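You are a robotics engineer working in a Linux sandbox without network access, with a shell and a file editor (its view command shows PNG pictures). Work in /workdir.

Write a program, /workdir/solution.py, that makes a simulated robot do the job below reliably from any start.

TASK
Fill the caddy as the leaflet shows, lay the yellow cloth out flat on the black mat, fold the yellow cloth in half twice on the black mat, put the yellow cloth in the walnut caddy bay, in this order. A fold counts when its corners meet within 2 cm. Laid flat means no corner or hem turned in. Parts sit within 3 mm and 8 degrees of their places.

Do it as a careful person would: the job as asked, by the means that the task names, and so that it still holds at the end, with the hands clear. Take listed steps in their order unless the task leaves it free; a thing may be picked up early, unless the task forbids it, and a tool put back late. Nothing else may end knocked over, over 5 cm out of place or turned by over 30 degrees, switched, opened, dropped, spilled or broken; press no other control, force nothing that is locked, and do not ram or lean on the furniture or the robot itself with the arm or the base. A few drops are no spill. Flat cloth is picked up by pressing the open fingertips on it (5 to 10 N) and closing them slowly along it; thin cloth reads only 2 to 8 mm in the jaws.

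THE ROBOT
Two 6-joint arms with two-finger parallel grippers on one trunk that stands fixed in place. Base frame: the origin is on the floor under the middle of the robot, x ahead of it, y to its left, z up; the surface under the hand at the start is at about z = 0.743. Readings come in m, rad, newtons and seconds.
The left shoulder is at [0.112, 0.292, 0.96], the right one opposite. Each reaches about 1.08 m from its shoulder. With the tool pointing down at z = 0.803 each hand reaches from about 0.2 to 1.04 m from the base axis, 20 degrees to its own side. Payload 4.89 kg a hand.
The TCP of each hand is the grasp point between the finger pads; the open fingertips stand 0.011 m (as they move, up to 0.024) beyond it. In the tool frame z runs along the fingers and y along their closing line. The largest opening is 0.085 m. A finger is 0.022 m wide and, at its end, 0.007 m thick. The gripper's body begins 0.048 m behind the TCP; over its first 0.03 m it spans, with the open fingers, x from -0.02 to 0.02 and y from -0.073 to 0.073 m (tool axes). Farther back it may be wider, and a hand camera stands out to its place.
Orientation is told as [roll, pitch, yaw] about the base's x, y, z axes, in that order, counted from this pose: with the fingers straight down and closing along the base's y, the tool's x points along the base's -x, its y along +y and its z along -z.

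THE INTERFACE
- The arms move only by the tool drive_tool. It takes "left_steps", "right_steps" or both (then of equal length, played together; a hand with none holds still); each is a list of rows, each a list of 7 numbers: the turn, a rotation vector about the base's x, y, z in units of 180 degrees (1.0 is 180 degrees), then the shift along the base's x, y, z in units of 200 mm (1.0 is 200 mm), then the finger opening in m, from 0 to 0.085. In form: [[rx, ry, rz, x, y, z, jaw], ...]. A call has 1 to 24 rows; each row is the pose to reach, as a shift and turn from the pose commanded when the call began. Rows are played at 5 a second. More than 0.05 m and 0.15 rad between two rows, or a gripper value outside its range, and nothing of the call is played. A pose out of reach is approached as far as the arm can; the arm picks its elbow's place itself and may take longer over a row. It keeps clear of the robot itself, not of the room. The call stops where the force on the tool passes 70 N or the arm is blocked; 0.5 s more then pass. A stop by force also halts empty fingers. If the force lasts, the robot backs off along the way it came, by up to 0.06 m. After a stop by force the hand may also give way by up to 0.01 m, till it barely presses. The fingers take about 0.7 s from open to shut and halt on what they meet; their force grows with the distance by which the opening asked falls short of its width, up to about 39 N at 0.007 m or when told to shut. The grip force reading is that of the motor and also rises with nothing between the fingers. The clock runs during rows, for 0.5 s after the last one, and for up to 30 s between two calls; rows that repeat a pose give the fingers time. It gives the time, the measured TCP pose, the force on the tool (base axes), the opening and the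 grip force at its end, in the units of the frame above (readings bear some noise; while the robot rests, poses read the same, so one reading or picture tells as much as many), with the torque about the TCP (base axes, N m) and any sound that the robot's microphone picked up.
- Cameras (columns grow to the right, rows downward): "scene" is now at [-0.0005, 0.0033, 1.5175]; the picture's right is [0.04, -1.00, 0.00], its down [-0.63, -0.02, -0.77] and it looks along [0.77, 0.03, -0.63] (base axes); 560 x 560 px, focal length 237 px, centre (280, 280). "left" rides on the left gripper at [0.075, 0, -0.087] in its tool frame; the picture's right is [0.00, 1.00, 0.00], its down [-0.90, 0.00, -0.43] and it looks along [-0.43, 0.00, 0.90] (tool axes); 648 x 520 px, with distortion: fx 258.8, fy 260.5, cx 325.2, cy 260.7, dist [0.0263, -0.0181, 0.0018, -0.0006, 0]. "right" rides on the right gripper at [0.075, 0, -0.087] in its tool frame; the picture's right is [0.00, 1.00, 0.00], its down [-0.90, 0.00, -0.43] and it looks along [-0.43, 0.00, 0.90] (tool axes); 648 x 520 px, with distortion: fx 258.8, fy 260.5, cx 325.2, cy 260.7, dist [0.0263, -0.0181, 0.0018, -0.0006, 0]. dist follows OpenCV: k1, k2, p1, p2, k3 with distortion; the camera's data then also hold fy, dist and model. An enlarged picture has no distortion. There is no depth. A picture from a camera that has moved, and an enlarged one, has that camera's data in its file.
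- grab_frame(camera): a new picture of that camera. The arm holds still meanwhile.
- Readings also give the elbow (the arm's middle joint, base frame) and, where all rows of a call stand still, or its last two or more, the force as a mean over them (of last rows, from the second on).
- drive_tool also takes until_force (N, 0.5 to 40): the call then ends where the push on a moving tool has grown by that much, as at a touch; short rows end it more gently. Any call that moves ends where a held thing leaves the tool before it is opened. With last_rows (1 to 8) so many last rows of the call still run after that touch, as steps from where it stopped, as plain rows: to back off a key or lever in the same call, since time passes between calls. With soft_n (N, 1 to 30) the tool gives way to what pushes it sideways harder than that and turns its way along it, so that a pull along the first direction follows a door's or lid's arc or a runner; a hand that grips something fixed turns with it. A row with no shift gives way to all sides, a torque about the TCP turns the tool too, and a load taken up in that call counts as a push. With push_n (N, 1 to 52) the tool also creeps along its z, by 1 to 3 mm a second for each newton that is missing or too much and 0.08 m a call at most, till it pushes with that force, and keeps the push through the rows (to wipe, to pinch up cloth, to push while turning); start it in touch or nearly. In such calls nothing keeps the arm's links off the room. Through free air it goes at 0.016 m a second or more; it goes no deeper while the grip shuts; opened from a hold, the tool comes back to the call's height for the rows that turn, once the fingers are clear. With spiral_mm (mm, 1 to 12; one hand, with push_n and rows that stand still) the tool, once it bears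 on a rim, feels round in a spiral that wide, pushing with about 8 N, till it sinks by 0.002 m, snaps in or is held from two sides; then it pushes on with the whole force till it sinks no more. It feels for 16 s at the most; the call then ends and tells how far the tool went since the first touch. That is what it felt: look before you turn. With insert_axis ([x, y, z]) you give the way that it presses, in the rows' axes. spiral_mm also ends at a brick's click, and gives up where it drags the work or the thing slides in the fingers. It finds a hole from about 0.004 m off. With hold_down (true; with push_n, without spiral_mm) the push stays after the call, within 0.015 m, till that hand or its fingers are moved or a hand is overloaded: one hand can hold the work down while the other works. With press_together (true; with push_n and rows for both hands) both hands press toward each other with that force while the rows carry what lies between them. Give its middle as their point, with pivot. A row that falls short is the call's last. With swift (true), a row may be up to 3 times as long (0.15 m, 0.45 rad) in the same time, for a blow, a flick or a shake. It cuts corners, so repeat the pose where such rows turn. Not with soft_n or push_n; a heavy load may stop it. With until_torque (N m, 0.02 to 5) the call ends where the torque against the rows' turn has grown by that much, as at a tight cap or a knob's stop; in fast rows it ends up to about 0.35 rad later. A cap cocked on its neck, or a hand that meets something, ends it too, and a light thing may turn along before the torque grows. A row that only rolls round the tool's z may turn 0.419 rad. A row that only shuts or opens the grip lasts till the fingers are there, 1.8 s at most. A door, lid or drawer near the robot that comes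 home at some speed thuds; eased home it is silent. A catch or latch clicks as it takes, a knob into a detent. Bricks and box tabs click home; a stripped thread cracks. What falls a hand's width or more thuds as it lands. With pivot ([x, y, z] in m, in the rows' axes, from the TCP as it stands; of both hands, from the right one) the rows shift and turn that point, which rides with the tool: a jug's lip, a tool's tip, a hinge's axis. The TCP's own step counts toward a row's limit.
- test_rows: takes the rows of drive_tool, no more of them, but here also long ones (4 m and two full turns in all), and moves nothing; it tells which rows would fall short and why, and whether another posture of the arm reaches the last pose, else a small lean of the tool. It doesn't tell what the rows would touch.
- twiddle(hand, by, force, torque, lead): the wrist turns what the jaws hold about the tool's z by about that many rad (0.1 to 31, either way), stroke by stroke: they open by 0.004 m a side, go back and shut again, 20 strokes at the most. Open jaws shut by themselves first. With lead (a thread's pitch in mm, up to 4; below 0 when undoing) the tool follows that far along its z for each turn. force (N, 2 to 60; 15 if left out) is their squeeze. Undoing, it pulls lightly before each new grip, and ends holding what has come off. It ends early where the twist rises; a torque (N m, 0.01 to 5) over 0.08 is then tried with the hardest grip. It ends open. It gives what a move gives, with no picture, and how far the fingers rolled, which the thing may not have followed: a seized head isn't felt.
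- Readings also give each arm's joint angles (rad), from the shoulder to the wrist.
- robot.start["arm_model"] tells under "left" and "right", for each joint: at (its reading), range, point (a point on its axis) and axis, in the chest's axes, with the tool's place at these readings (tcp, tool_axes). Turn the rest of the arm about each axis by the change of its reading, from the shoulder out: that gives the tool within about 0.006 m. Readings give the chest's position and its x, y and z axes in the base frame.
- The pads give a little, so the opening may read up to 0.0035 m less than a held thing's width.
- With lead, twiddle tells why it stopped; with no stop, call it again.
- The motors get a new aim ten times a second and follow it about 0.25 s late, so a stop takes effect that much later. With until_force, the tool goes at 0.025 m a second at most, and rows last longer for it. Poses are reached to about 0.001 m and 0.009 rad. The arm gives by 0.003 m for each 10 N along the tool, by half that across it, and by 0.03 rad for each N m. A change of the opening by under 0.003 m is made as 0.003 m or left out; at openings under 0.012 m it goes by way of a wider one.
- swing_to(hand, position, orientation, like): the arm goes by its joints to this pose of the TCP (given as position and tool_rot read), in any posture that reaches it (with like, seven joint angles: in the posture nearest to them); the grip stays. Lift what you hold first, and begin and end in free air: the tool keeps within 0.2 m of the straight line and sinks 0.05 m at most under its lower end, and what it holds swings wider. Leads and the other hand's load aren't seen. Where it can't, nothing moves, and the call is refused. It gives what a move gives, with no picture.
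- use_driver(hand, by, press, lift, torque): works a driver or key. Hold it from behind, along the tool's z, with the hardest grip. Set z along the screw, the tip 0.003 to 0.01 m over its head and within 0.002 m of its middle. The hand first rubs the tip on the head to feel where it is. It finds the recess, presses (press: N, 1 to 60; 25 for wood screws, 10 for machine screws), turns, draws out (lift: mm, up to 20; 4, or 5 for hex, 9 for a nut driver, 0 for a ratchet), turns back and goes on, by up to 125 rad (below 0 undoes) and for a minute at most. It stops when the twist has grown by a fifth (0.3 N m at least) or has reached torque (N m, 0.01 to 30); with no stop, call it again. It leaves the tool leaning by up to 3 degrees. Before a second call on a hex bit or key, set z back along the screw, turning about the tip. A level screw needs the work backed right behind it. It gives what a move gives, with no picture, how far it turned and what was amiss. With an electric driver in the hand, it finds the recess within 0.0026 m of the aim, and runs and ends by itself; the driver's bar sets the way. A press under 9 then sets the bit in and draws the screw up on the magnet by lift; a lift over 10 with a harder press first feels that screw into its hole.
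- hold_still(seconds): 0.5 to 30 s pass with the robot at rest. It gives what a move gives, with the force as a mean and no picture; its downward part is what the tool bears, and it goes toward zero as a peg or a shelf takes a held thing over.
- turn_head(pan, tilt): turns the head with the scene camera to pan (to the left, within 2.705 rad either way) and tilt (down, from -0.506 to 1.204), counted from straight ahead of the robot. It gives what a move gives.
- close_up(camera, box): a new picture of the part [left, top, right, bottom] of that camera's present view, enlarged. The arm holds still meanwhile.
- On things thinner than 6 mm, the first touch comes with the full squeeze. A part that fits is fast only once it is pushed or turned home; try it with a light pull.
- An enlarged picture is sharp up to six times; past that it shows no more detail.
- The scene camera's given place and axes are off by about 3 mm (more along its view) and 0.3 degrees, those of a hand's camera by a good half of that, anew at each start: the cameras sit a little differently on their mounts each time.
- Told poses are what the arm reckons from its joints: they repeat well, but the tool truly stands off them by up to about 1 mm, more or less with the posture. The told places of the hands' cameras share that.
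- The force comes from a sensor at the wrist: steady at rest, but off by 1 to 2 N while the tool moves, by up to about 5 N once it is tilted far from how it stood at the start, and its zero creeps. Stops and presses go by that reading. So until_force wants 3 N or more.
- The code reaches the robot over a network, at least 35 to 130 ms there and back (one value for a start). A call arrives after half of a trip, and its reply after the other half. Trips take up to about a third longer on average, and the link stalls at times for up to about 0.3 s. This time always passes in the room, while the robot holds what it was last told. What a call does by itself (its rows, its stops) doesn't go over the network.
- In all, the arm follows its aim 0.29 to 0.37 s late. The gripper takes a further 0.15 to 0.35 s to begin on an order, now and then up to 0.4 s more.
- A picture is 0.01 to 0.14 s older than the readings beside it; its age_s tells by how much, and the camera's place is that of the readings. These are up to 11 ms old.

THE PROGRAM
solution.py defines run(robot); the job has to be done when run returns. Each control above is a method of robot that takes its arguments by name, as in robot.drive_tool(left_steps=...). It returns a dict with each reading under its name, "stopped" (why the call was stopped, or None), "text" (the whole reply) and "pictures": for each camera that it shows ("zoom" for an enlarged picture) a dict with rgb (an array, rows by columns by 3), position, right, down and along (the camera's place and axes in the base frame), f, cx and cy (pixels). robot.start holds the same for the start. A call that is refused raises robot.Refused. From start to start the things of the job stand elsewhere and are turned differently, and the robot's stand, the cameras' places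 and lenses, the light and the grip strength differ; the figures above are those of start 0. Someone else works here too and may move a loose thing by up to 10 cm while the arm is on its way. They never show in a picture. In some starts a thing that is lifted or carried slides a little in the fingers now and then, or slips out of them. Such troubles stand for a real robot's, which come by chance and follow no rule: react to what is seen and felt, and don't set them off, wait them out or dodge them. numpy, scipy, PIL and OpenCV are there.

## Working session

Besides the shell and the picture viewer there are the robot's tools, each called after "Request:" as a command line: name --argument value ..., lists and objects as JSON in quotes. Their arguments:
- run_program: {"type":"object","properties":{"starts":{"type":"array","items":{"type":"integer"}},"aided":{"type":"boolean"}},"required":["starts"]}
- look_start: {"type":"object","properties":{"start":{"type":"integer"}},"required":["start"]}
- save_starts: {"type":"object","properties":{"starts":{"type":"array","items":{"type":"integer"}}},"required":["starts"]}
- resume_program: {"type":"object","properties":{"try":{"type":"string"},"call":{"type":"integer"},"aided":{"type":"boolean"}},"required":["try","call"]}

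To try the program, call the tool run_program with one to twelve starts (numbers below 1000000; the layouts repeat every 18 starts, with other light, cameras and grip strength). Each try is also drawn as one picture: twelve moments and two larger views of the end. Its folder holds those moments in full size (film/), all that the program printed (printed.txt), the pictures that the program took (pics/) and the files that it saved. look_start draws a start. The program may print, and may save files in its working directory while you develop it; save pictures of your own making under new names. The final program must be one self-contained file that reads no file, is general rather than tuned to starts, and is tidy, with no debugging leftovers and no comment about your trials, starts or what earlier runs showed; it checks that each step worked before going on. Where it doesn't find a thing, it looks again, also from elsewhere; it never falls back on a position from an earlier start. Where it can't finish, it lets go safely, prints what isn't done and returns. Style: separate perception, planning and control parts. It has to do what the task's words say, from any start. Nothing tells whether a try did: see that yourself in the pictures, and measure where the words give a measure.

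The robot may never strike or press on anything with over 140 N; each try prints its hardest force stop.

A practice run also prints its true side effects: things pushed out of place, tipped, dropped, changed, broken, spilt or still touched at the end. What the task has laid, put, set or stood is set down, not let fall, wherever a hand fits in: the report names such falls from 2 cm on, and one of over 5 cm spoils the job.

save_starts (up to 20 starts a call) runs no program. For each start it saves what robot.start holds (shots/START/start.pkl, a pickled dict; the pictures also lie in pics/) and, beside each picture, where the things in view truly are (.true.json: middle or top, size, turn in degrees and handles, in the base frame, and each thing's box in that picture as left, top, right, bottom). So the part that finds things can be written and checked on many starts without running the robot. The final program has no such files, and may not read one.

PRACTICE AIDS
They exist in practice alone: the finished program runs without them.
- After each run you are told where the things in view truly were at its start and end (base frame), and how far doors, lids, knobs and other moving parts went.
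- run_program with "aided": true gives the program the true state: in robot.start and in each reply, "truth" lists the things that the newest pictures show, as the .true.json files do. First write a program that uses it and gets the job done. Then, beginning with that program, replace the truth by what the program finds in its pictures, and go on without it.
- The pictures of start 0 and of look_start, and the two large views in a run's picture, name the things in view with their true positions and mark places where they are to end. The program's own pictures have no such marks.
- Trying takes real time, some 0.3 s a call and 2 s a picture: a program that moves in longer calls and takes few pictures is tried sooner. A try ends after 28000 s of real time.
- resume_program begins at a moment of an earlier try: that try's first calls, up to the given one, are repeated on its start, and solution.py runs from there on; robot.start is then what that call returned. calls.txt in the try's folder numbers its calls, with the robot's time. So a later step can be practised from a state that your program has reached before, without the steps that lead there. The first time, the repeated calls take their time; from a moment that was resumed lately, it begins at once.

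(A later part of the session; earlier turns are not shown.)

```bash
cd /workdir && cat src/a_geometry.py src/c_control.py src/d_survey.py
```

```text
import copy
import functools
import itertools
import re
from dataclasses import dataclass, field, replace

import cv2
import numpy as np
from scipy import ndimage, optimize, spatial
from scipy.spatial.transform import Rotation

# =============================================================================
# Geometry: frames, cameras and the arms' reach
# =============================================================================

LEFT, RIGHT = "left", "right"
HANDS = (LEFT, RIGHT)
OUTWARD = {LEFT: 1.0, RIGHT: -1.0}
UP = np.array([0.0, 0.0, 1.0])
FINGERS_DOWN = np.diag([-1.0, 1.0, -1.0])
MAX_JAW = 0.085


def unit(v):
    v = np.asarray(v, float)
    return v / max(np.linalg.norm(v), 1e-12)


def dist(a, b):
    return float(np.linalg.norm(np.asarray(a, float) - np.asarray(b, float)))


def heading(angle):
    return np.array([np.cos(angle), np.sin(angle)])


def bearing(v):
    return float(np.arctan2(v[1], v[0]))


def across(v):
    """The plane vector v turned left by a right angle."""
    return np.array([-v[1], v[0]])


def wrap(angle, period=2 * np.pi):
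    return (angle + period / 2) % period - period / 2


def at_height(xy, z):
    return np.array([xy[0], xy[1], z], float)


def turn(rotvec):
    return cv2.Rodrigues(np.array(rotvec, float))[0]


def turn_z(angle):
    c, s = np.cos(angle), np.sin(angle)
    return np.array([[c, -s, 0.0], [s, c, 0.0], [0.0, 0.0, 1.0]])


def turn_between(a, b):
    """The shortest rotation that takes direction a to direction b."""
    axis = np.cross(a, b)
    return turn(unit(axis) * np.arctan2(np.linalg.norm(axis), np.dot(a, b)))


def tool_axes(yaw=0.0, lean=(0.0, 0.0)):
    """Tool axes: fingers down and turned by yaw, then pointed toward the plane vector lean by its length (rad)."""
    return turn([lean[1], -lean[0], 0.0]) @ turn_z(yaw) @ FINGERS_DOWN


def yaw_and_lean(axes):
    lean = unit(axes[:2, 2]) * np.arctan2(np.hypot(*axes[:2, 2]), -axes[2, 2])
    upright = turn([-lean[1], lean[0], 0.0]) @ axes @ FINGERS_DOWN
    return bearing(upright[:, 0]), lean


@dataclass
class Pose:
    """A place and three axes (columns) in the base frame."""
    p: np.ndarray
    axes: np.ndarray

    def __matmul__(self, other):
        return Pose(self.p + self.axes @ other.p, self.axes @ other.axes)

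    def inverse(self):
        return Pose(-self.axes.T @ self.p, self.axes.T)

    def shifted(self, shift):
        return Pose(self.p + shift, self.axes)

    def raised(self, height):
        return self.shifted(height * UP)

    def at_z(self, z):
        return Pose(at_height(self.p, z), self.axes)

    def to_base(self, points):
        return np.asarray(points) @ self.axes.T + self.p

    def to_local(self, points):
        return (np.asarray(points) - self.p) @ self.axes


def fingertip_reach(jaw):
    """How far the fingertips stand beyond the TCP at this opening."""
    return 0.024 - 0.057 + np.sqrt(0.057 ** 2 - (jaw / 2 - 0.006) ** 2)


class View:
    """A picture together with its camera."""

    def __init__(self, picture, camera):
        self.camera = camera
        self.gain = np.ones(3)
        self.hidden = None
        self.rgb = np.ascontiguousarray(picture["rgb"])
        axes = np.column_stack([picture[name] for name in ("right", "down", "along")])
        u, _, vt = np.linalg.svd(axes)
        self.pose = Pose(np.array(picture["position"], float), u @ vt)
        self.focal = np.array([picture["f"], picture.get("fy", picture["f"])], float)
        self.centre = np.array([picture["cx"], picture["cy"]], float) - 0.5
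        self.lens = np.array(picture.get("dist", np.zeros(5)), float)
        self.size = np.array(self.rgb.shape[1::-1])

    def _distort(self, xy):
        if not self.lens.any():
            return xy
        k1, k2, p1, p2, k3 = self.lens
        x, y = xy[..., 0], xy[..., 1]
        r2 = x * x + y * y
        capped = np.minimum(r2, 3.2)
        radial = 1 + capped * (k1 + capped * (k2 + capped * k3))
        return np.stack([x * radial + 2 * p1 * x * y + p2 * (capped + 2 * x * x),
                         y * radial + p1 * (capped + 2 * y * y) + 2 * p2 * x * y], -1)

    def project(self, points):
        local = self.pose.to_local(points)
        return self._distort(local[..., :2] / np.maximum(local[..., 2:], 1e-3)) * self.focal + self.centre

    def rays(self, pixels):
        target = (np.asarray(pixels, float) - self.centre) / self.focal
        xy = target
        for _ in range(6 if self.lens.any() else 0):
            xy = xy + target - self._distort(xy)
        return np.concatenate([xy, np.ones_like(xy[..., :1])], -1) @ self.pose.axes.T

    def on_plane(self, pixels, z):
        rays = self.rays(pixels)
        return self.pose.p + rays * (z - self.pose.p[2]) / np.minimum(rays[..., 2:], -1e-6)

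    def corrected(self, errors):
        """The same picture, with its camera moved by the mounting error given for it."""
        view = copy.copy(self)
        if self.camera in errors:
            view.pose = self.pose @ errors[self.camera]
        return view

    def hiding(self, mask):
        """The same view, with these pixels hidden too."""
        view = copy.copy(self)
        view.hidden = mask if self.hidden is None else self.hidden | mask
        return view

    def shades(self):
        return np.log(self.rgb.astype(np.float32) + 25)

    def shows(self, pixels, margin=0):
        """Which pixels lie inside the picture and are not hidden."""
        inside = np.all((pixels >= margin) & (pixels <= self.size - 1 - margin), -1)
        return inside if self.hidden is None else inside & (sample(self.hidden, pixels) == 0)


def sample(image, pixels):
    """Bilinear samples of an image at (column, row) places; zero outside it."""
    pixels = np.asarray(pixels, np.float32)
    flat = pixels.reshape(-1, 2)
    padded = np.concatenate([flat, np.zeros((1024 - len(flat) % 1024, 2), np.float32)]).reshape(-1, 1024, 2)
    values = cv2.remap(image, padded, None, cv2.INTER_LINEAR)
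    return values.reshape(-1, *image.shape[2:])[:len(flat)].reshape(pixels.shape[:-1] + image.shape[2:])


class Grid:
    """A level map of the table: rows run along x, columns along y."""

    def __init__(self, low, high, step):
        self.low, self.step = np.array(low[:2], float), step
        self.shape = tuple(int(n) for n in np.ceil((np.array(high[:2]) - self.low) / step))

    @classmethod
    def around(cls, centre, half, step):
        return cls(np.asarray(centre[:2]) - half, np.asarray(centre[:2]) + half, step)

    def points(self, z):
        rows, columns = np.indices(self.shape)
        return np.stack([self.low[0] + rows * self.step, self.low[1] + columns * self.step, np.full(self.shape, z)], -1)

    def to_xy(self, pixels):
        return np.asarray(pixels, float)[..., ::-1] * self.step + self.low

    def to_pixels(self, xy):
        return ((np.asarray(xy, float)[..., :2] - self.low) / self.step)[..., ::-1]

    def rectify(self, view, image, z):
        return sample(image, view.project(self.points(z)))


class ArmModel:
    """Closed-form reach of one arm, with the lengths taken from the robot's own arm model."""

    def __init__(self, model, chest):
        points = np.array(model["point"]) + chest
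        tcp = np.array(model["tcp"]) + chest
        normal = unit(model["axis"][1])

        def in_plane(v):
            return float(np.linalg.norm(v - normal * (v @ normal)))

        self.base = points[0]
        self.upper, self.fore = in_plane(points[3] - points[1]), in_plane(points[4] - points[3])
        self.offset = float((tcp - self.base) @ normal)
        tool_z = np.array(model["tool_axes"])[2]
        self.hand = float((tcp - points[5]) @ tool_z)
        self.wrist = in_plane(tcp - self.hand * tool_z - points[5])
        self.roll_limit = model["range"][6][1] - 0.05

    def azimuth(self, point):
        reach = point[:2] - self.base[:2]
        return bearing(reach) - np.arcsin(np.clip(self.offset / np.linalg.norm(reach), -1, 1))

    def posture(self, pose):
        """The reach to spare (negative where the pose can't be taken) and the wrist's two joint centres."""
        centre = pose.p - self.hand * pose.axes[:, 2]
        azimuth = self.azimuth(centre)
        radial, normal = at_height(heading(azimuth), 0), at_height(heading(azimuth + np.pi / 2), 0)
        link = np.cross(pose.axes[:, 2], normal)
        if np.linalg.norm(link) < 0.3:
            return -1.0, centre, centre
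        link = unit(link)
        first = centre - self.wrist * link
        span = np.hypot((first - self.base) @ radial, first[2] - self.base[2])
        spare = min(self.upper + self.fore - 0.003 - span, span - 0.16)
        return (spare if abs(self.roll(pose)) < self.roll_limit else -1.0), centre, first - self.offset * normal

    def roll(self, pose):
        """The angle of the last joint, counted like a yaw."""
        normal = at_height(heading(self.azimuth(pose.p - self.hand * pose.axes[:, 2]) + np.pi / 2), 0)
        link = np.cross(pose.axes[:, 2], normal)
        return float(np.arctan2(-pose.axes[:, 1] @ link, -pose.axes[:, 0] @ link))

    def capsules(self, pose, jaw):
        """The forearm, the wrist and the hand as rows of two end points and a radius."""
        _, centre, first = self.posture(pose)
        normal = at_height(heading(self.azimuth(centre) + np.pi / 2), 0) * np.sign(self.offset)
        second = first + abs(self.offset) * normal
        span = max(dist(first, self.base), 1e-3)
        along = (span ** 2 + self.upper ** 2 - self.fore ** 2) / (2 * span)
        line = unit(first - self.base)
        elbow = self.base + line * along + unit(UP - line * line[2]) * np.sqrt(max(self.upper ** 2 - along ** 2, 0.0))
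        link = unit(centre - second)
        arm = [(elbow, elbow + 0.15 * normal, 0.062), (elbow, first, 0.043), (first - 0.015 * normal, second, 0.044),
               (second - 0.015 * link, centre, 0.044)]
        tip, half = fingertip_reach(jaw), jaw / 2 + 0.004
        hand = [((0, 0, -self.hand - 0.02), (0, 0, -0.1), 0.044), ((0.083, 0, -0.1), (0.04, 0, -0.13), 0.031),
                ((-0.045, 0, -0.1), (-0.045, 0, -0.145), 0.02), ((0, -0.04 - half / 3, -0.07), (0, 0.04 + half / 3, -0.07), 0.025),
                ((0, half, tip - 0.008), (0, half + 0.008, -0.06), 0.014), ((0, -half, tip - 0.008), (0, -half - 0.008, -0.06), 0.014)]
        return np.array([[*a, *b, r] for a, b, r in arm] + [[*pose.to_base(a), *pose.to_base(b), r] for a, b, r in hand])

    def spare(self, pose):
        return self.posture(pose)[0]

    def reaches(self, *poses):
        return all(self.spare(pose) > 0 for pose in poses)

    def leaning(self, point, yaw, lean=(0.0, 0.0), spare=0.01):
        """The pose at this point, leaning away from the shoulder no more than the reach asks."""
        outward = heading(self.azimuth(point))
        poses = [Pose(np.array(point, float), tool_axes(yaw, lean + outward * extra)) for extra in np.arange(0, 1.45, 0.05)]
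        return next((pose for pose in poses if self.spare(pose) > spare), max(poses, key=self.spare))

    def angles(self, pose):
        """Yaw and lean of a pose, with the yaw counted the way round that the wrist can go."""
        yaw, lean = yaw_and_lean(pose.axes)
        ahead = self.azimuth(pose.p - self.hand * pose.axes[:, 2]) + self.roll(pose)
        return np.array([ahead + wrap(yaw - ahead), *lean])

    def between(self, start, goal, count):
        """So many even steps from one pose to another."""
        first, last = self.angles(start), self.angles(goal)
        shares = np.arange(1, count + 1) / count
        return [Pose(start.p + share * (goal.p - start.p), tool_axes(yaw, lean))
                for share, (yaw, *lean) in zip(shares, first + shares[:, None] * (last - first))]

    def turning(self, start, goal):
        """The angle that the way between two poses would turn through at its fastest rate."""
        frames = [pose.axes for pose in [start, *self.between(start, goal, 6)]]
        return 6 * max(np.linalg.norm(cv2.Rodrigues(b @ a.T)[0]) for a, b in zip(frames, frames[1:]))


def capsule_gap(first, second):
    """The least gap between two sets of capsules."""
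    a, b = first[:, None, 0:3], second[None, :, 0:3]
    u, v = first[:, None, 3:6] - a, second[None, :, 3:6] - b
    uu, uv, vv, uw, vw = (np.sum(p * q, -1) for p, q in ((u, u), (u, v), (v, v), (u, a - b), (v, a - b)))
    s = np.clip((uv * vw - vv * uw) / np.maximum(uu * vv - uv ** 2, 1e-12), 0, 1)
    t = np.clip((uv * s + vw) / np.maximum(vv, 1e-12), 0, 1)
    s = np.clip((uv * t - uw) / np.maximum(uu, 1e-12), 0, 1)
    gaps = np.linalg.norm(a + s[..., None] * u - b - t[..., None] * v, axis=-1)
    return float(np.min(gaps - first[:, None, 6] - second[None, :, 6]))


def slab(x, stations):
    """Corners of a convex piece that spans +-x, from (z, y from, y to) stations."""
    return np.array([[sx * x, y, z] for z, *ys in stations for y in ys for sx in (-1, 1)])


def finger_pieces(jaw):
    """The fingers, their links and the palm as convex pieces in the tool frame."""
    tip, half = fingertip_reach(jaw), jaw / 2
    finger = [slab(0.011, [(tip, half, half + 0.007), (tip - 0.02, half, half + 0.009)]),
              slab(0.011, [(tip - 0.02, half, half + 0.009), (tip - 0.038, half, half + 0.014)]),
              slab(0.0195, [(tip - 0.039, half + 0.002, half + 0.015), (tip - 0.055, half - 0.004, half + 0.031),
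                            (-0.078, 0.006, 0.060 + 0.3 * half), (-0.095, 0.006, 0.045)])]
    palm = [slab(0.02, [(-0.048, -0.02, 0.02), (-0.09, -0.045, 0.045)])]
    return finger + [piece * (1, -1, 1) for piece in finger] + palm


def hand_pieces(jaw):
    """The whole hand with its camera as convex pieces in the tool frame."""
    ring = np.array([[*heading(a) * 0.043, z] for a in np.arange(8) * np.pi / 4 for z in (-0.072, -0.2)])
    camera = slab(0.021, [(-0.08, -0.018, 0.018), (-0.125, -0.018, 0.018)]) + (0.083, 0, 0)
    plug = slab(0.012, [(-0.095, -0.018, 0.018), (-0.15, -0.018, 0.018)]) - (0.05, 0, 0)
    return finger_pieces(jaw) + [ring, camera, plug]


# =============================================================================
# Control: moves, grips and pictures
# =============================================================================

ROW_TIME = 0.2
MAX_ROWS = 24
ARM_GAP = 0.008
GIVE = 0.0003  # how far the arm gives along the tool, in m for each N


class Rig:
    """The robot's controls in terms of absolute poses."""

    def __init__(self, robot):
        self.robot = robot
        self.reading = robot.start
        chest = np.array(self.reading["chest position"])
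        self.arm = {hand: ArmModel(robot.start["arm_model"][hand], chest) for hand in HANDS}
        self.aim = {hand: self.pose(hand) for hand in HANDS}
        self.jaw = {hand: min(self.width(hand), MAX_JAW) for hand in HANDS}
        self.lens = {camera: View(picture, camera) for camera, picture in robot.start["pictures"].items()}
        self.mount = {hand: self.pose(hand).inverse() @ self.lens[hand].pose for hand in HANDS}
        self.errors = {}
        self.gains = {camera: grey_gain(self.lens["scene"].rgb) for camera in self.lens}

    def pose(self, hand):
        axes = Rotation.from_euler("xyz", self.reading[hand + "_tool_rot"]).as_matrix() @ FINGERS_DOWN
        return Pose(np.array(self.reading[hand + "_position"], float), axes)

    def width(self, hand):
        return self.reading[hand + "_width"]

    def force(self, hand):
        return np.array(self.reading[hand + "_wrist_force"], float)

    def rest(self, seconds=0.5):
        self.reading = self.robot.hold_still(seconds=seconds)

    def play(self, rows, least_gap=ARM_GAP, **options):
        """Plays {hand: [(pose, jaw), ...]}. Returns why it was stopped, or None."""
        if self.crowding(rows, least_gap):
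            return "the arms would meet"
        first, count = 0, len(next(iter(rows.values())))
        while first < count:
            part = {hand: path[first:first + MAX_ROWS] for hand, path in rows.items()}
            empty = [hand for hand in HANDS if self.width(hand) < self.jaw[hand] + 0.0007]
            steps = {hand + "_steps": [self._row(hand, *row) for row in path] for hand, path in part.items()}
            self.reading = self.robot.drive_tool(**steps, **options)
            stopped = self.reading["stopped"]
            short = False
            for hand, path in part.items():
                aim, self.jaw[hand] = path[-1]
                miss = dist(aim.p, self.pose(hand).p)
                short |= miss > 0.015 and "push_n" not in options
                self.aim[hand] = self.pose(hand) if stopped or miss > 0.004 else aim
                if "push_n" in options and not stopped:
                    self.aim[hand] = self.pose(hand).raised(-GIVE * self.force(hand)[2])
            let_go = re.search(r"row (\d+) \((\w+) hand\): the held thing left", stopped or "")
            if let_go and let_go[2] in empty:
                first += max(1, int(let_go[1]) - 1)
            elif stopped or short:
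                return stopped or "the arm fell short"
            else:
                first += MAX_ROWS
        return None

    def gap(self, row):
        """The gap between the arms with the hands of {hand: (pose, jaw)} there and any other where it is."""
        return capsule_gap(*(self.arm[hand].capsules(*row.get(hand, (self.aim[hand], self.jaw[hand]))) for hand in HANDS))

    def crowding(self, rows, least_gap):
        """Whether these rows bring the arms too near each other."""
        least = min(least_gap, self.gap({}) - 0.003)
        return any(self.gap(dict(zip(rows, row))) < least for row in zip(*rows.values()))

    def _row(self, hand, pose, jaw):
        origin = self.aim[hand]
        rotvec = Rotation.from_matrix(pose.axes @ origin.axes.T).as_rotvec()
        return [float(x) for x in (*rotvec / np.pi, *(pose.p - origin.p) / 0.2, np.clip(jaw, 0.0, MAX_JAW))]

    def rows_through(self, ways, speed, spin):
        """Rows that lead each hand through its poses; the hands pass their n-th poses together."""
        rows = {hand: [self.aim[hand]] for hand in ways}
        for stage in zip(*ways.values()):
            legs = [(self.arm[hand], rows[hand][-1], goal) for hand, goal in zip(ways, stage)]
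            seconds = max(max(dist(a.p, b.p) / speed, arm.turning(a, b) / spin) for arm, a, b in legs)
            for hand, (arm, a, b) in zip(ways, legs):
                rows[hand] += arm.between(a, b, max(1, int(np.ceil(seconds / ROW_TIME - 1e-6))))
        return {hand: path[1:] for hand, path in rows.items()}

    def move(self, ways, jaw=None, speed=0.22, spin=0.65, settle=0, **options):
        """Moves {hand: pose or list of poses}. Returns why it was stopped, or None."""
        ways = {hand: way if isinstance(way, list) else [way] for hand, way in ways.items()}
        rows = self.rows_through(ways, speed, spin)
        jaws = {hand: self.jaw[hand] if jaw is None else jaw for hand in ways}
        return self.play({hand: [(pose, jaws[hand]) for pose in path + path[-1:] * settle]
                          for hand, path in rows.items()}, **options)

    def perform(self, step):
        """Plays a step of a script. Returns why it was stopped, or None."""
        paths = self.rows_through(step.ways, step.speed, 0.65)
        shutting = any(jaw < self.jaw[hand] for hand, jaw in step.jaws.items())
        rows = {}
        for hand in step.ways | step.jaws:
            path = paths.get(hand, [self.aim[hand]] * len(next(iter(paths.values()), [])))
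            path = self.arm[hand].between(self.aim[hand], path[-1], 4) if shutting else path
            jaw = step.jaws.get(hand, self.jaw[hand])
            jaws = np.linspace(max(jaw, self.jaw[hand]), jaw, len(path) + 1)[1:]
            rows[hand] = list(zip(path, jaws)) + [(path[-1] if path else self.aim[hand], jaw)] * step.settle
        return self.play(rows, least_gap=0.001)

    def can_follow(self, stages):
        """Whether the robot finds these {hand: (pose, jaw)} in reach and clear of its own body."""
        picks = np.unique(np.linspace(0, len(stages) - 1, MAX_ROWS).round().astype(int))
        steps = {hand + "_steps": [self._row(hand, *stages[n][hand]) for n in picks] for hand in HANDS}
        return "fall short" not in self.robot.test_rows(**steps)["text"]

    def trim(self, hand, pose, tolerance=0.0004):
        """Takes out what is left between the measured pose and this one."""
        for _ in range(3):
            if dist(self.pose(hand).p, pose.p) < tolerance:
                break
            self.aim[hand] = self.pose(hand)
            self.move({hand: pose}, settle=1)

    def set_jaws(self, hands, jaw, rows=2):
        return self.play({hand: [(self.aim[hand], jaw)] * rows for hand in hands})

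    def _view(self, picture, camera):
        view = View(picture, camera).corrected(self.errors)
        view.gain = self.gains[camera]
        if camera in HANDS:
            view.hidden = own_hand_mask(view, self.pose(camera), self.width(camera))
        return view

    def look(self, camera):
        return self._view(self.robot.grab_frame(camera=camera)["pictures"][camera], camera)

    def lens_at(self, camera, tool=None):
        """The camera's whole view as it stands, or as it would with its hand at this pose."""
        lens = copy.copy(self.lens[camera])
        if camera in HANDS:
            lens.pose = (tool or self.pose(camera)) @ self.mount[camera]
        return lens.corrected(self.errors)

    def zoom(self, camera, points, margin=0.0):
        """An enlarged picture that holds these points of the base frame, as far as the camera sees them."""
        lens = self.lens_at(camera)
        pixels = np.clip(lens.project(points).reshape(-1, 2), 0, lens.size)
        half = np.max((np.ptp(pixels, axis=0) / 2 + margin) / lens.size).clip(1 / 12, 0.45) * lens.size
        centre = np.clip((pixels.min(0) + pixels.max(0)) / 2, half, lens.size - half)
        box = [int(n) for n in (*centre - half, *centre + half)]
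        return self._view(self.robot.close_up(camera=camera, box=box)["pictures"]["zoom"], camera)

    def turn_head(self, pan, tilt):
        self.reading = self.robot.turn_head(pan=pan, tilt=tilt)
        self.lens["scene"] = View(self.robot.grab_frame(camera="scene")["pictures"]["scene"], "scene")


# =============================================================================
# The job, first stage: finding the fixed things and calibrating the cameras
# =============================================================================

TRAVEL_Z = 0.92


class Unfinished(Exception):
    """A step could not be done."""


@dataclass
class Bench:
    """The level poses of the things that stay where they are."""
    mat: Pose
    caddy: Pose
    leaflet: Pose


def rest_pose(hand):
    """A pose beside the work, out of the scene camera's way."""
    return Pose(np.array([0.48, 0.5 * OUTWARD[hand], 1.06]), tool_axes())


def risen(rig, hand, z):
    """The hand's pose raised to at least this height."""
    here = rig.aim[hand]
    return rig.arm[hand].leaning(at_height(here.p, max(here.p[2], z)), *yaw_and_lean(here.axes), spare=0.003)


def step_aside(rig, *hands):
    hands = [hand for hand in hands if dist(rig.aim[hand].p, rest_pose(hand).p) > 0.01]
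    if hands:
        rig.move({hand: [risen(rig, hand, TRAVEL_Z), rest_pose(hand)] for hand in hands}, speed=0.24)


def balance_on_mat(view, mat):
    """The gains that make the mat grey in this picture."""
    pixels = view.project(mat.to_base(Grid.around((0, 0), MAT_SIDE / 2 - 0.02, 0.01).points(MAT_Z)))
    return grey_gain(sample(view.rgb.astype(np.float32), pixels[view.shows(pixels)]))


def find_bench(rig):
    """Finds mat, caddy and leaflet with the scene camera, turning the head if one of them is not seen."""
    pan, tilt = rig.reading["head pan, tilt"]
    for glance in (None, (0.0, 0.8), (0.3, 0.7), (-0.3, 0.7), (0.0, 1.0), (pan, tilt)):
        if glance:
            rig.turn_head(*glance)
        view = rig.zoom("scene", corners_of((0.8, 0.0), (0.9, 1.0), TABLE_Z))
        mat = find_mat(view)
        if mat is None:
            continue
        view.gain = rig.gains["scene"] = balance_on_mat(view, mat)
        caddy, leaflet = find_caddy(view), find_leaflet(view, mat)
        if caddy is not None and leaflet is not None:
            return Bench(mat, caddy, leaflet)
    raise Unfinished("the mat, the caddy or the leaflet was not found")


def calibrate(rig, bench):
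    """Looks at the caddy's holes and the mat's edges from all round, and fits the cameras' mounts to that."""
    holes = bench.caddy.to_base([0.06, 0.0, CADDY_Z + 0.11])
    corner = bench.mat.to_base([-0.06, 0.06, MAT_Z + 0.25])
    whole_caddy = bench.caddy.to_base(corners_of((0, 0), CADDY_SIZE, CADDY_Z))
    whole_mat = bench.mat.to_base(corners_of((0, 0), (MAT_SIDE, MAT_SIDE), MAT_Z))
    scene = rig.zoom("scene", np.vstack([whole_caddy, whole_mat]), margin=6)
    views = {"mat": [scene], "caddy": [scene]}
    for yaw in (-2.2, -0.9, 0.0, 0.9, 2.2):
        rig.move({RIGHT: rig.arm[RIGHT].leaning(holes, yaw), LEFT: rig.arm[LEFT].leaning(corner, yaw - 0.4)}, settle=2)
        views["caddy"].append(rig.zoom(RIGHT, whole_caddy, margin=10))
        views["mat"].append(rig.zoom(LEFT, whole_mat, margin=10))
    rig.move({RIGHT: rig.arm[RIGHT].leaning(bench.mat.to_base([-0.04, -0.1, MAT_Z + 0.28]), 0.0),
              LEFT: rest_pose(LEFT)}, settle=2)
    both = rig.zoom(RIGHT, np.vstack([whole_caddy, whole_mat]))
    sightings = [(view, "mat", *mat_outline(bench.mat, view.pose.p)) for view in views["mat"] + [both]]
    sightings += [(view, "caddy", *caddy_outline(HOLES)) for view in views["caddy"] + [both]]
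    poses, rig.errors, shares = adjust(sightings, *first_fit(sightings, {"mat": bench.mat, "caddy": bench.caddy}))
    bench.mat, bench.caddy = poses["mat"], poses["caddy"]
    rig.gains[LEFT] = balance_on_mat(views["mat"][3], bench.mat)
    rig.gains[RIGHT] = balance_on_mat(both, bench.mat)
    return shares


def set_up(rig):
    """Finds the fixed things, with the cameras calibrated on them."""
    for _ in range(3):
        step_aside(rig, *HANDS)
        rig.errors = {}
        bench = find_bench(rig)
        shares = calibrate(rig, bench)
        note('calibrated', shares=np.round(shares, 2))
        if np.median(shares) > 0.8:
            step_aside(rig, *HANDS)
            behind = bench.mat.to_base(corners_of((0.3, -0.03), (0.4, 0.8), TABLE_Z))
            bench.leaflet = find_leaflet(rig.zoom("scene", behind), bench.mat) or bench.leaflet
            note('bench', mat=bench.mat.p, caddy=bench.caddy.p, leaflet=bench.leaflet.p, yaw=np.degrees(bearing(bench.leaflet.axes[:, 0])))
            return bench
    raise Unfinished("the cameras could not be calibrated on the mat and the caddy")
```

```bash
cd /workdir && cat src/f_cloth.py src/g_fold.py
```

```text
# =============================================================================
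# The job, third stage: laying the cloth out flat
# =============================================================================

def gaze(rig, hand, spot, lean, distance):
    """The pose from which a hand's camera looks past its fingers at a spot on the mat."""
    axes = tool_axes(-OUTWARD[hand] * np.pi / 2, lean)
    eye = at_height(spot, MAT_Z) - distance * axes @ unit([-0.12, 0.0, 1.0])
    return Pose(eye - axes @ rig.mount[hand].p, axes)


def scan(rig, world, hand, spot, half=0.24, distance=0.46):
    """The relief of the cloth round a spot, from two pictures of a free hand's camera."""
    arm = rig.arm[hand]
    outward = heading(arm.azimuth(at_height(spot, MAT_Z)))
    for extra in np.arange(0.0, 0.9, 0.04):
        poses = [gaze(rig, hand, spot, outward * extra + (side * 0.13, 0.0), distance) for side in (1, -1)]
        if arm.reaches(*poses) and all(rig.gap({hand: (pose, MAX_JAW)}) > 0.03 for pose in poses):
            break
    views = []
    for pose in sorted(poses, key=lambda pose: dist(pose.p, rig.aim[hand].p)):
        rig.move({hand: [risen(rig, hand, TRAVEL_Z), pose]}, jaw=MAX_JAW, speed=0.24, spin=0.72, settle=2)
        views.append(rig.zoom(hand, corners_of(spot[:2], (1.7 * half, 1.7 * half), MAT_Z)))
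    return Relief(views, world.bench, spot, half)


def locate_cloth(rig, world):
    """The middle of the cloth as the scene camera sees it."""
    step_aside(rig, *HANDS)
    table = world.bench.mat.to_base(corners_of((0.1, 0.0), (0.7, 1.25), TABLE_Z))
    view = rig.zoom("scene", table)
    patch = largest_patch(cloth_mask(view) & silhouette(view, level_pose(0, 0, 0), [table], grow=15))
    if patch.sum() < 150:
        raise Unfinished("the cloth was not found")
    return view.on_plane(np.argwhere(patch)[:, ::-1], MAT_Z + 0.01).mean(0)[:2]


def has_cloth(rig, hand):
    return rig.jaw[hand] == 0 and rig.width(hand) > 0.0007


def run_script(rig, steps):
    """Plays steps one after the other. Returns whether none was stopped and the cloth stayed in the hands."""
    for step in steps:
        stopped = rig.perform(step)
        if stopped or not all(has_cloth(rig, hand) for hand in step.holding):
            note('script', step=[s is step for s in steps].index(True), stopped=stopped, w=[rig.width(h) for h in HANDS])
            return False
    return True


def pinch_up(rig, holds):
    """Presses the open fingertips on the cloth and closes them along it. Returns whether all these hands got it."""
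    ways = {}
    for hold in holds:
        hand, rig.jaw[hold.hand] = hold.hand, hold.pinch.jaw
        over = rig.arm[hand].leaning(at_height(hold.pose.p, TRAVEL_Z - 0.03), *yaw_and_lean(hold.pose.axes), spare=0.003)
        ways[hand] = [risen(rig, hand, TRAVEL_Z - 0.03), over, hold.pose.raised(hold.pinch.top + 0.02)]
    if rig.move(ways) or rig.move({hold.hand: hold.pose.raised(0.008) for hold in holds}, speed=0.06):
        return False
    shares = (1, 1, 1, 1, 1, *np.linspace(1, 0, 7)[1:], 0, 0)
    rig.play({hold.hand: [(rig.aim[hold.hand], hold.pinch.jaw * share) for share in shares] for hold in holds}, push_n=7)
    note('pinch', w=[(h.hand, rig.width(h.hand), round((rig.pose(h.hand).p[2] - h.pose.p[2]) * 1000, 1), round(h.pinch.flaw, 1)) for h in holds])
    rig.move({hold.hand: [rig.aim[hold.hand].raised(rise) for rise in (0.0025, 0.003, 0.0035, 0.03)] for hold in holds}, speed=0.1)
    return all(has_cloth(rig, hold.hand) for hold in holds)


def release(rig, world, *hands):
    """Lets the cloth go and draws these hands clear; cloth that hangs high is first lowered onto the mat."""
    high = {hand: rig.aim[hand] for hand in hands if has_cloth(rig, hand) and fingertips(rig.aim[hand])[2] > MAT_Z + 0.085}
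    if high:
        shift = at_height(world.bench.mat.p, MAT_Z + 0.05) - np.mean([fingertips(pose) for pose in high.values()], axis=0)
        rig.move({hand: [within_reach(rig.arm[hand], pose.shifted(shift * (1, 1, drop))) for drop in (0, 1)]
                  for hand, pose in high.items()}, speed=0.12)
    rig.set_jaws(hands, 0.03, rows=3)
    backed = {hand: rig.aim[hand].shifted(-0.035 * rig.aim[hand].axes[:, 2]) for hand in hands}
    rig.move({hand: [pose, rig.arm[hand].leaning(pose.raised(0.04).p, *yaw_and_lean(pose.axes), spare=0.003)]
              for hand, pose in backed.items()}, speed=0.15)


def carry(rig, path, speed):
    """Leads both hands through a path of pose pairs. Returns whether they got there with the cloth."""
    return run_script(rig, [Step({hand: [poses[hand] for poses in path] for hand in HANDS}, speed=speed, holding=HANDS)])


def drag_out(rig, world, hold):
    """Lets the cloth hang from one hand and draws it out over the mat, toward that hand's side."""
    hand, mat, arm = hold.hand, world.bench.mat, rig.arm[hold.hand]
    tail, head = (mat.to_base([x, y * OUTWARD[hand], 0.0])[:2] for x, y in ((0.05, -0.15), (-0.1, 0.2)))
    yaw = bearing(tail - head) + hold.twist
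    start = over_fingertips(arm, at_height(fingertips(rig.aim[hand]), MAT_Z + 0.3), yaw_and_lean(rig.aim[hand].axes)[0])
    path = [over_fingertips(arm, at_height(tail + share * (head - tail), MAT_Z + z), yaw)
            for share, z in ((0.0, 0.42), (0.05, 0.38), (0.55, 0.19), (1.0, 0.07))]
    step_aside(rig, *(other for other in HANDS if other != hand))
    rig.move({hand: [start, path[0]]}, speed=0.22, settle=2)
    note('hanging', F=rig.force(hand).round().tolist(), w=rig.width(hand))
    if has_cloth(rig, hand):
        rig.move({hand: path[1:]}, speed=0.16)
    return tail + 0.3 * (head - tail)


def stretch(rig):
    """Draws the hands apart till the cloth between them is taut. Returns their span."""
    line = unit(rig.aim[LEFT].p - rig.aim[RIGHT].p) * (1, 1, 0)
    room_left = (CLOTH_SIDE * 1.42 - hands_span(rig)) / 2
    rig.move({hand: rig.aim[hand].shifted(line * OUTWARD[hand] * room_left) for hand in HANDS}, speed=0.025, until_force=3.5)
    return hands_span(rig)


def hands_span(rig):
    return dist(*(fingertips(rig.pose(hand)) for hand in HANDS))


def lay(rig, world, plan):
    """Lifts the cloth by two holds, stretches it if it is slack, and draws it down over the mat.

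    Returns the span held; None where the cloth was not laid.
    """
    mat, arms = world.bench.mat, rig.arm
    if not carry(rig, raising_path(arms, rig.aim, mat.p, HANG_Z), speed=0.2):
        return None
    span = hands_span(rig)
    if plan.slack:
        span = stretch(rig) - 0.014
        turned = pair_poses(arms, mat.p, np.pi / 2, span, HANG_Z, plan.yaws(span))
        if path_is_clear(arms, [rig.aim, turned], world.obstacles()) and not carry(rig, [turned], speed=0.22):
            return None
        span = stretch(rig) - 0.004
    steps = plan_laying(arms, rig.aim, plan, span, mat, world.obstacles())
    note('stretched', span=round(span, 3), w=[rig.width(h) for h in HANDS], way=plan.way, steps=bool(steps))
    return span if steps and all(has_cloth(rig, hand) for hand in HANDS) and run_script(rig, steps) else None


def stroke(rig, presses, force=7):
    """Presses the shut fingertips on the cloth and draws them along the mat."""
    ways = {hand: [risen(rig, hand, TRAVEL_Z - 0.03),
                   rig.arm[hand].leaning(at_height(press.pose.p, TRAVEL_Z - 0.05), *yaw_and_lean(press.pose.axes), spare=0.003),
                   press.pose.raised(press.top + 0.015)] for hand, press in presses.items()}
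    if not (rig.move(ways, jaw=0.0) or rig.move({hand: press.pose.raised(0.005) for hand, press in presses.items()}, speed=0.06)):
        count = int(max(np.linalg.norm(press.shift) for press in presses.values()) / 0.02) + 2
        paths = [np.linspace(press.tautening, press.shift, count) for press in presses.values()]
        starts, trace = {hand: rig.aim[hand].p for hand in presses}, []
        for goals in zip(*paths):
            if any(abs(rig.force(hand)[2] - force) > 0.45 * force for hand in presses):
                rig.play({hand: [(rig.aim[hand], 0.0)] * 4 for hand in presses}, push_n=force)
                trace.append('P')
            why = rig.move({hand: Pose(at_height(starts[hand] + goal, rig.aim[hand].p[2]), rig.aim[hand].axes)
                            for hand, goal in zip(presses, goals)}, speed=0.025, until_force=20)
            trace.append(('S' if why else '') + '/'.join('%d,%d' % (np.hypot(*rig.force(h)[:2]), rig.force(h)[2]) for h in presses))
        note('stroked', F=' '.join(trace))
    rig.move({hand: risen(rig, hand, MAT_Z + 0.12) for hand in presses})


def survey_cloth(rig, world, spot, hands=HANDS):
    """The cloth's relief, seen by the nearest of these hands: round a spot, or else wherever the cloth is found."""
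    for _ in range(3):
        viewer = min(hands, key=lambda hand: dist(rig.arm[hand].base[:2], spot))
        step_aside(rig, *(hand for hand in hands if hand != viewer))
        relief = scan(rig, world, viewer, spot)
        if relief.share < 0.03:
            spot = locate_cloth(rig, world)
        elif relief.is_cut_off and dist(relief.middle, spot) > 0.04:
            spot = relief.middle
        else:
            return relief
    raise Unfinished("the cloth could not be seen well")


def open_up(rig, world, relief, anchor, doubt):
    """One step from a heap toward an open cloth.

    Returns the hold that is kept, if any, where the cloth lies, and the way in which its edge last held faces.
    """
    free = [hand for hand in HANDS if anchor is None or hand != anchor.hand]
    anchor = anchor and replace(anchor, pose=rig.aim[anchor.hand], cost=0.0)
    plan, singles = plan_opening(rig.arm, relief, anchor, doubt, world.bench.mat, world.obstacles())
    chosen = [plan.holds[hand] for hand in free] if plan else [
        hold for hold in singles if rig.gap({hold.hand: (hold.pose, PINCH_JAW)}) > 0.015][:1]
    note(('pair' if plan.holds[LEFT].pinch.jaw == PINCH_JAW else 'hem') if plan else 'kite', relief=relief, pinches=[hold.pinch for hold in chosen], cost=plan and round(plan.cost, 1))
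    step_aside(rig, *(hand for hand in free if hand not in [hold.hand for hold in chosen]))
    if not chosen or not pinch_up(rig, chosen):
        release(rig, world, *(free if chosen else HANDS))
        return anchor if chosen else None, relief.middle, doubt
    if plan:
        span = lay(rig, world, plan)
        chosen = sorted((hold for hold in plan.holds.values() if has_cloth(rig, hold.hand)), key=lambda hold: hold.pinch.flaw)
        if span or len(chosen) != 1:
            keep = chosen[0] if chosen and span and span > CLOTH_SIDE else None
            release(rig, world, *(hand for hand in HANDS if keep is None or hand != keep.hand))
            return keep, world.bench.mat.p[:2], np.array([plan.way, 0.0])
    elif anchor is not None:
        release(rig, world, anchor.hand)
    spot = drag_out(rig, world, chosen[0])
    return chosen[0] if has_cloth(rig, chosen[0].hand) else None, spot, np.zeros(2)


def spread_out(rig, world, rounds=50):
    """Lays the cloth out flat on the mat. Returns its pattern."""
    mat, obstacles = world.bench.mat, world.obstacles()
    anchor, spot, lack, doubt = None, locate_cloth(rig, world), np.inf, np.zeros(2)
    for _ in range(rounds):
        relief = survey_cloth(rig, world, spot, [hand for hand in HANDS if anchor is None or hand != anchor.hand])
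        presses = None
        if anchor is None and relief.share > 0.55:
            square = fit_square(relief, doubt)
            if is_flat(square, relief) and is_on_mat(square.corners, mat):
                note('flat', relief=relief, gaps=[int(g * 1000) for g in square.gaps.max(1)])
                return Pattern(relief, flat_corners(relief, square))
            if is_flat(square, relief):
                presses = plan_centring(rig.arm, relief, square, mat, obstacles)
            elif square.gaps.mean() < 0.9 * lack and square.gaps[:, 3:-3].max(1).min() < 0.012:
                presses = plan_stroke(rig.arm, relief, square, obstacles)
        if presses:
            note('stroke', relief=relief, gaps=[int(g * 1000) for g in square.gaps.max(1)], presses=presses)
            stroke(rig, presses)
            spot, lack = mat.p[:2], square.gaps.mean()
        else:
            anchor, spot, doubt = open_up(rig, world, relief, anchor, doubt)
            lack = np.inf
    raise Unfinished("the cloth could not be laid flat")


# =============================================================================
# The job, last stage: folding the cloth twice and putting it in the bay
# =============================================================================

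def open_corners(rig, pattern, frame):
    """The two open corners of the halved cloth; None unless both layers end there."""
    view = rig.zoom("scene", frame.to_base(corners_of((0.08, 0.0), (0.2, 0.36), MAT_Z)))
    outer = np.array([corner_near(view, frame, expected, 0.005) for expected in HALVED])
    tops = [pattern.corner_near([view], frame, expected, lambda xy: MAT_Z + 0.003) for expected in HALVED]
    note('halved', picture=view, outer=(outer * 1000).round().tolist(), tops=[t is not None and (t * 1000).round().tolist() for t in tops],
         true=[(frame.to_local(c)[:2] * 1000).round().tolist() for c in SPY[0].things.get('yellow cloth', {}).get('own_corners', [])])
    together = all(top is not None and dist(top, corner) < 0.012 for top, corner in zip(tops, outer))
    return outer if together and np.all(np.abs(outer - HALVED) < (0.008, 0.012)) else None


def fold_once(rig, holds, pattern, frame):
    """Folds the flat cloth in half and keeps hold of the crease. Returns its two open corners; None where it failed."""
    if not pinch_up(rig, holds):
        return None
    hang, lay_down, lift_again = placed(halving(), frame, rig.arm)
    lift = Step({hold.hand: [over_fingertips(rig.arm[hold.hand], at_height(hold.pinch.spot, MAT_Z + z), bearing(hold.pinch.inward))
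                             for z in (0.06, 0.17)] for hold in holds}, settle=2, holding=HANDS)
    for first in (lift, lift_again, lift_again):
        if not run_script(rig, [first, hang, lay_down]):
            return None
        corners = open_corners(rig, pattern, frame)
        if corners is not None:
            return corners
    return None


def fold_again(rig, frame, corners):
    """Folds the halved cloth in half again and lets it go. Returns whether the hands kept their holds."""
    if not run_script(rig, placed(taking_hem(corners[1]) + turning_over(corners)[:1], frame, rig.arm)):
        return False
    view = rig.zoom(RIGHT, frame.to_base(corners_of(corners[0], (0.1, 0.1), MAT_Z)))
    fixed = corner_near(view, frame, corners[0], 0.002)
    note('corner', view=view, at=(fixed * 1000).round(), true=[(frame.to_local(c)[:2] * 1000).round().tolist() for c in SPY[0].things.get('yellow cloth', {}).get('own_corners', [])])
    return dist(fixed, corners[0]) < 0.035 and run_script(rig, placed(turning_over(np.array([fixed, corners[1]]))[1:], frame, rig.arm))


def neaten(rig, world, spot, pattern, tolerance):
    """Measures the folded cloth, and strokes its topmost layer out to the corner where that falls short.

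    Returns the stack; None where it isn't folded well.
    """
    step_aside(rig, LEFT)
    for strokes_left in (3, 2, 1, 0):
        relief = scan(rig, world, RIGHT, spot, half=0.15, distance=0.36)
        stack = measure_stack(relief, pattern) if relief.share > 0.1 else None
        note('folded', relief=relief, stack=stack and ((stack.size * 1000).round(), round(stack.fill, 2), round(float(stack.spread), 3)))
        if stack is None or not stack.is_a_quarter:
            return None
        worthwhile = stack.spread > tolerance and strokes_left > (2 if stack.top is None else 0)
        press = worthwhile and plan_smoothing(rig.arm[RIGHT], stack, smoothing_goal(stack, world.bench.caddy), world.obstacles())
        if not press:
            return stack if stack.spread < 0.018 else None
        stroke(rig, {RIGHT: press}, force=5)


def fold_twice(rig, world, flat):
    """Folds the flat cloth with this pattern in half twice on the mat.

    Returns the stack and the pattern of its topmost layer; None where it isn't folded well.
    """
    mat, obstacles = world.bench.mat, world.obstacles()
    step_aside(rig, *HANDS)
    frame = next((frame for frame, stages in fold_frames(rig.arm, mat, obstacles) if rig.can_follow(stages)), None)
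    if frame is None:
        raise Unfinished("there is no room to fold the cloth")
    holds = plan_halving_holds(rig.arm, flat.corners, obstacles)
    if holds is None:
        return None
    pattern = flat.turned(bearing(holds[0].pinch.spot - holds[1].pinch.spot) - np.pi / 2)
    note('frame', at=(frame.p - mat.p)[:2], dump=pattern)
    corners = fold_once(rig, holds, pattern, frame)
    if corners is None or not fold_again(rig, frame, corners):
        release(rig, world, *HANDS)
        return None
    rig.move({hand: risen(rig, hand, TRAVEL_Z - 0.04) for hand in HANDS})
    stack = neaten(rig, world, frame.to_base([0.06, CLOTH_SIDE / 4, 0.0])[:2], pattern.turned(np.pi), 0.015)
    return (stack, pattern.turned(np.pi)) if stack and is_on_mat(stack.corners, mat, 0.012) else None


def grip_crease(rig, stack):
    """Pins the stack with one finger and ploughs the other under the crease on its right. Returns the grip's place."""
    inward, yaw = stack.pose.axes[:2, 1], bearing(stack.pose.axes[:, 0])
    spot = stack.pose.p[:2] + inward * (PINCH_JAW / 2 - 0.008 - stack.size[1] / 2)
    pose = tips_at(spot, 0.002, tool_axes(yaw, inward * 0.04), PINCH_JAW)
    if rig.move({RIGHT: [risen(rig, RIGHT, TRAVEL_Z - 0.04), pose.raised(0.1), pose.raised(0.02), pose.raised(0.005)]}, jaw=PINCH_JAW):
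        return None
    shares = (0, 0, 0, 0, *np.linspace(0, 1, 13), 1, 1)
    rig.play({RIGHT: [(rig.aim[RIGHT].shifted(at_height(inward, 0) * share * PINCH_JAW / 2), PINCH_JAW * (1 - share))
                      for share in shares]}, push_n=8)
    note('plough', w=rig.width(RIGHT))
    return fingertips(rig.aim[RIGHT])[:2] if has_cloth(rig, RIGHT) else None


def stow(rig, world, stack, pattern):
    """Draws the folded cloth into the caddy's bay. Returns whether it lies there, still folded."""
    caddy = world.bench.caddy
    grip = grip_crease(rig, stack)
    if grip is None or not run_script(rig, drawing_in(grip, bearing(stack.pose.axes[:, 0]), caddy)):
        release(rig, world, RIGHT)
        return False
    stack = neaten(rig, world, caddy.to_base([*BAY_CENTRE, 0.0])[:2], pattern, 0.012)
    return stack is not None and is_in_bay(stack.corners, caddy)


def put_cloth_away(rig, world):
    """Lays the cloth flat, folds it and stows it; where a step fails it begins again with laying it flat."""
    for _ in range(4):
        folded = fold_twice(rig, world, spread_out(rig, world))
        if folded and stow(rig, world, *folded):
            return
    raise Unfinished("the cloth could not be folded and put in the bay")
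```

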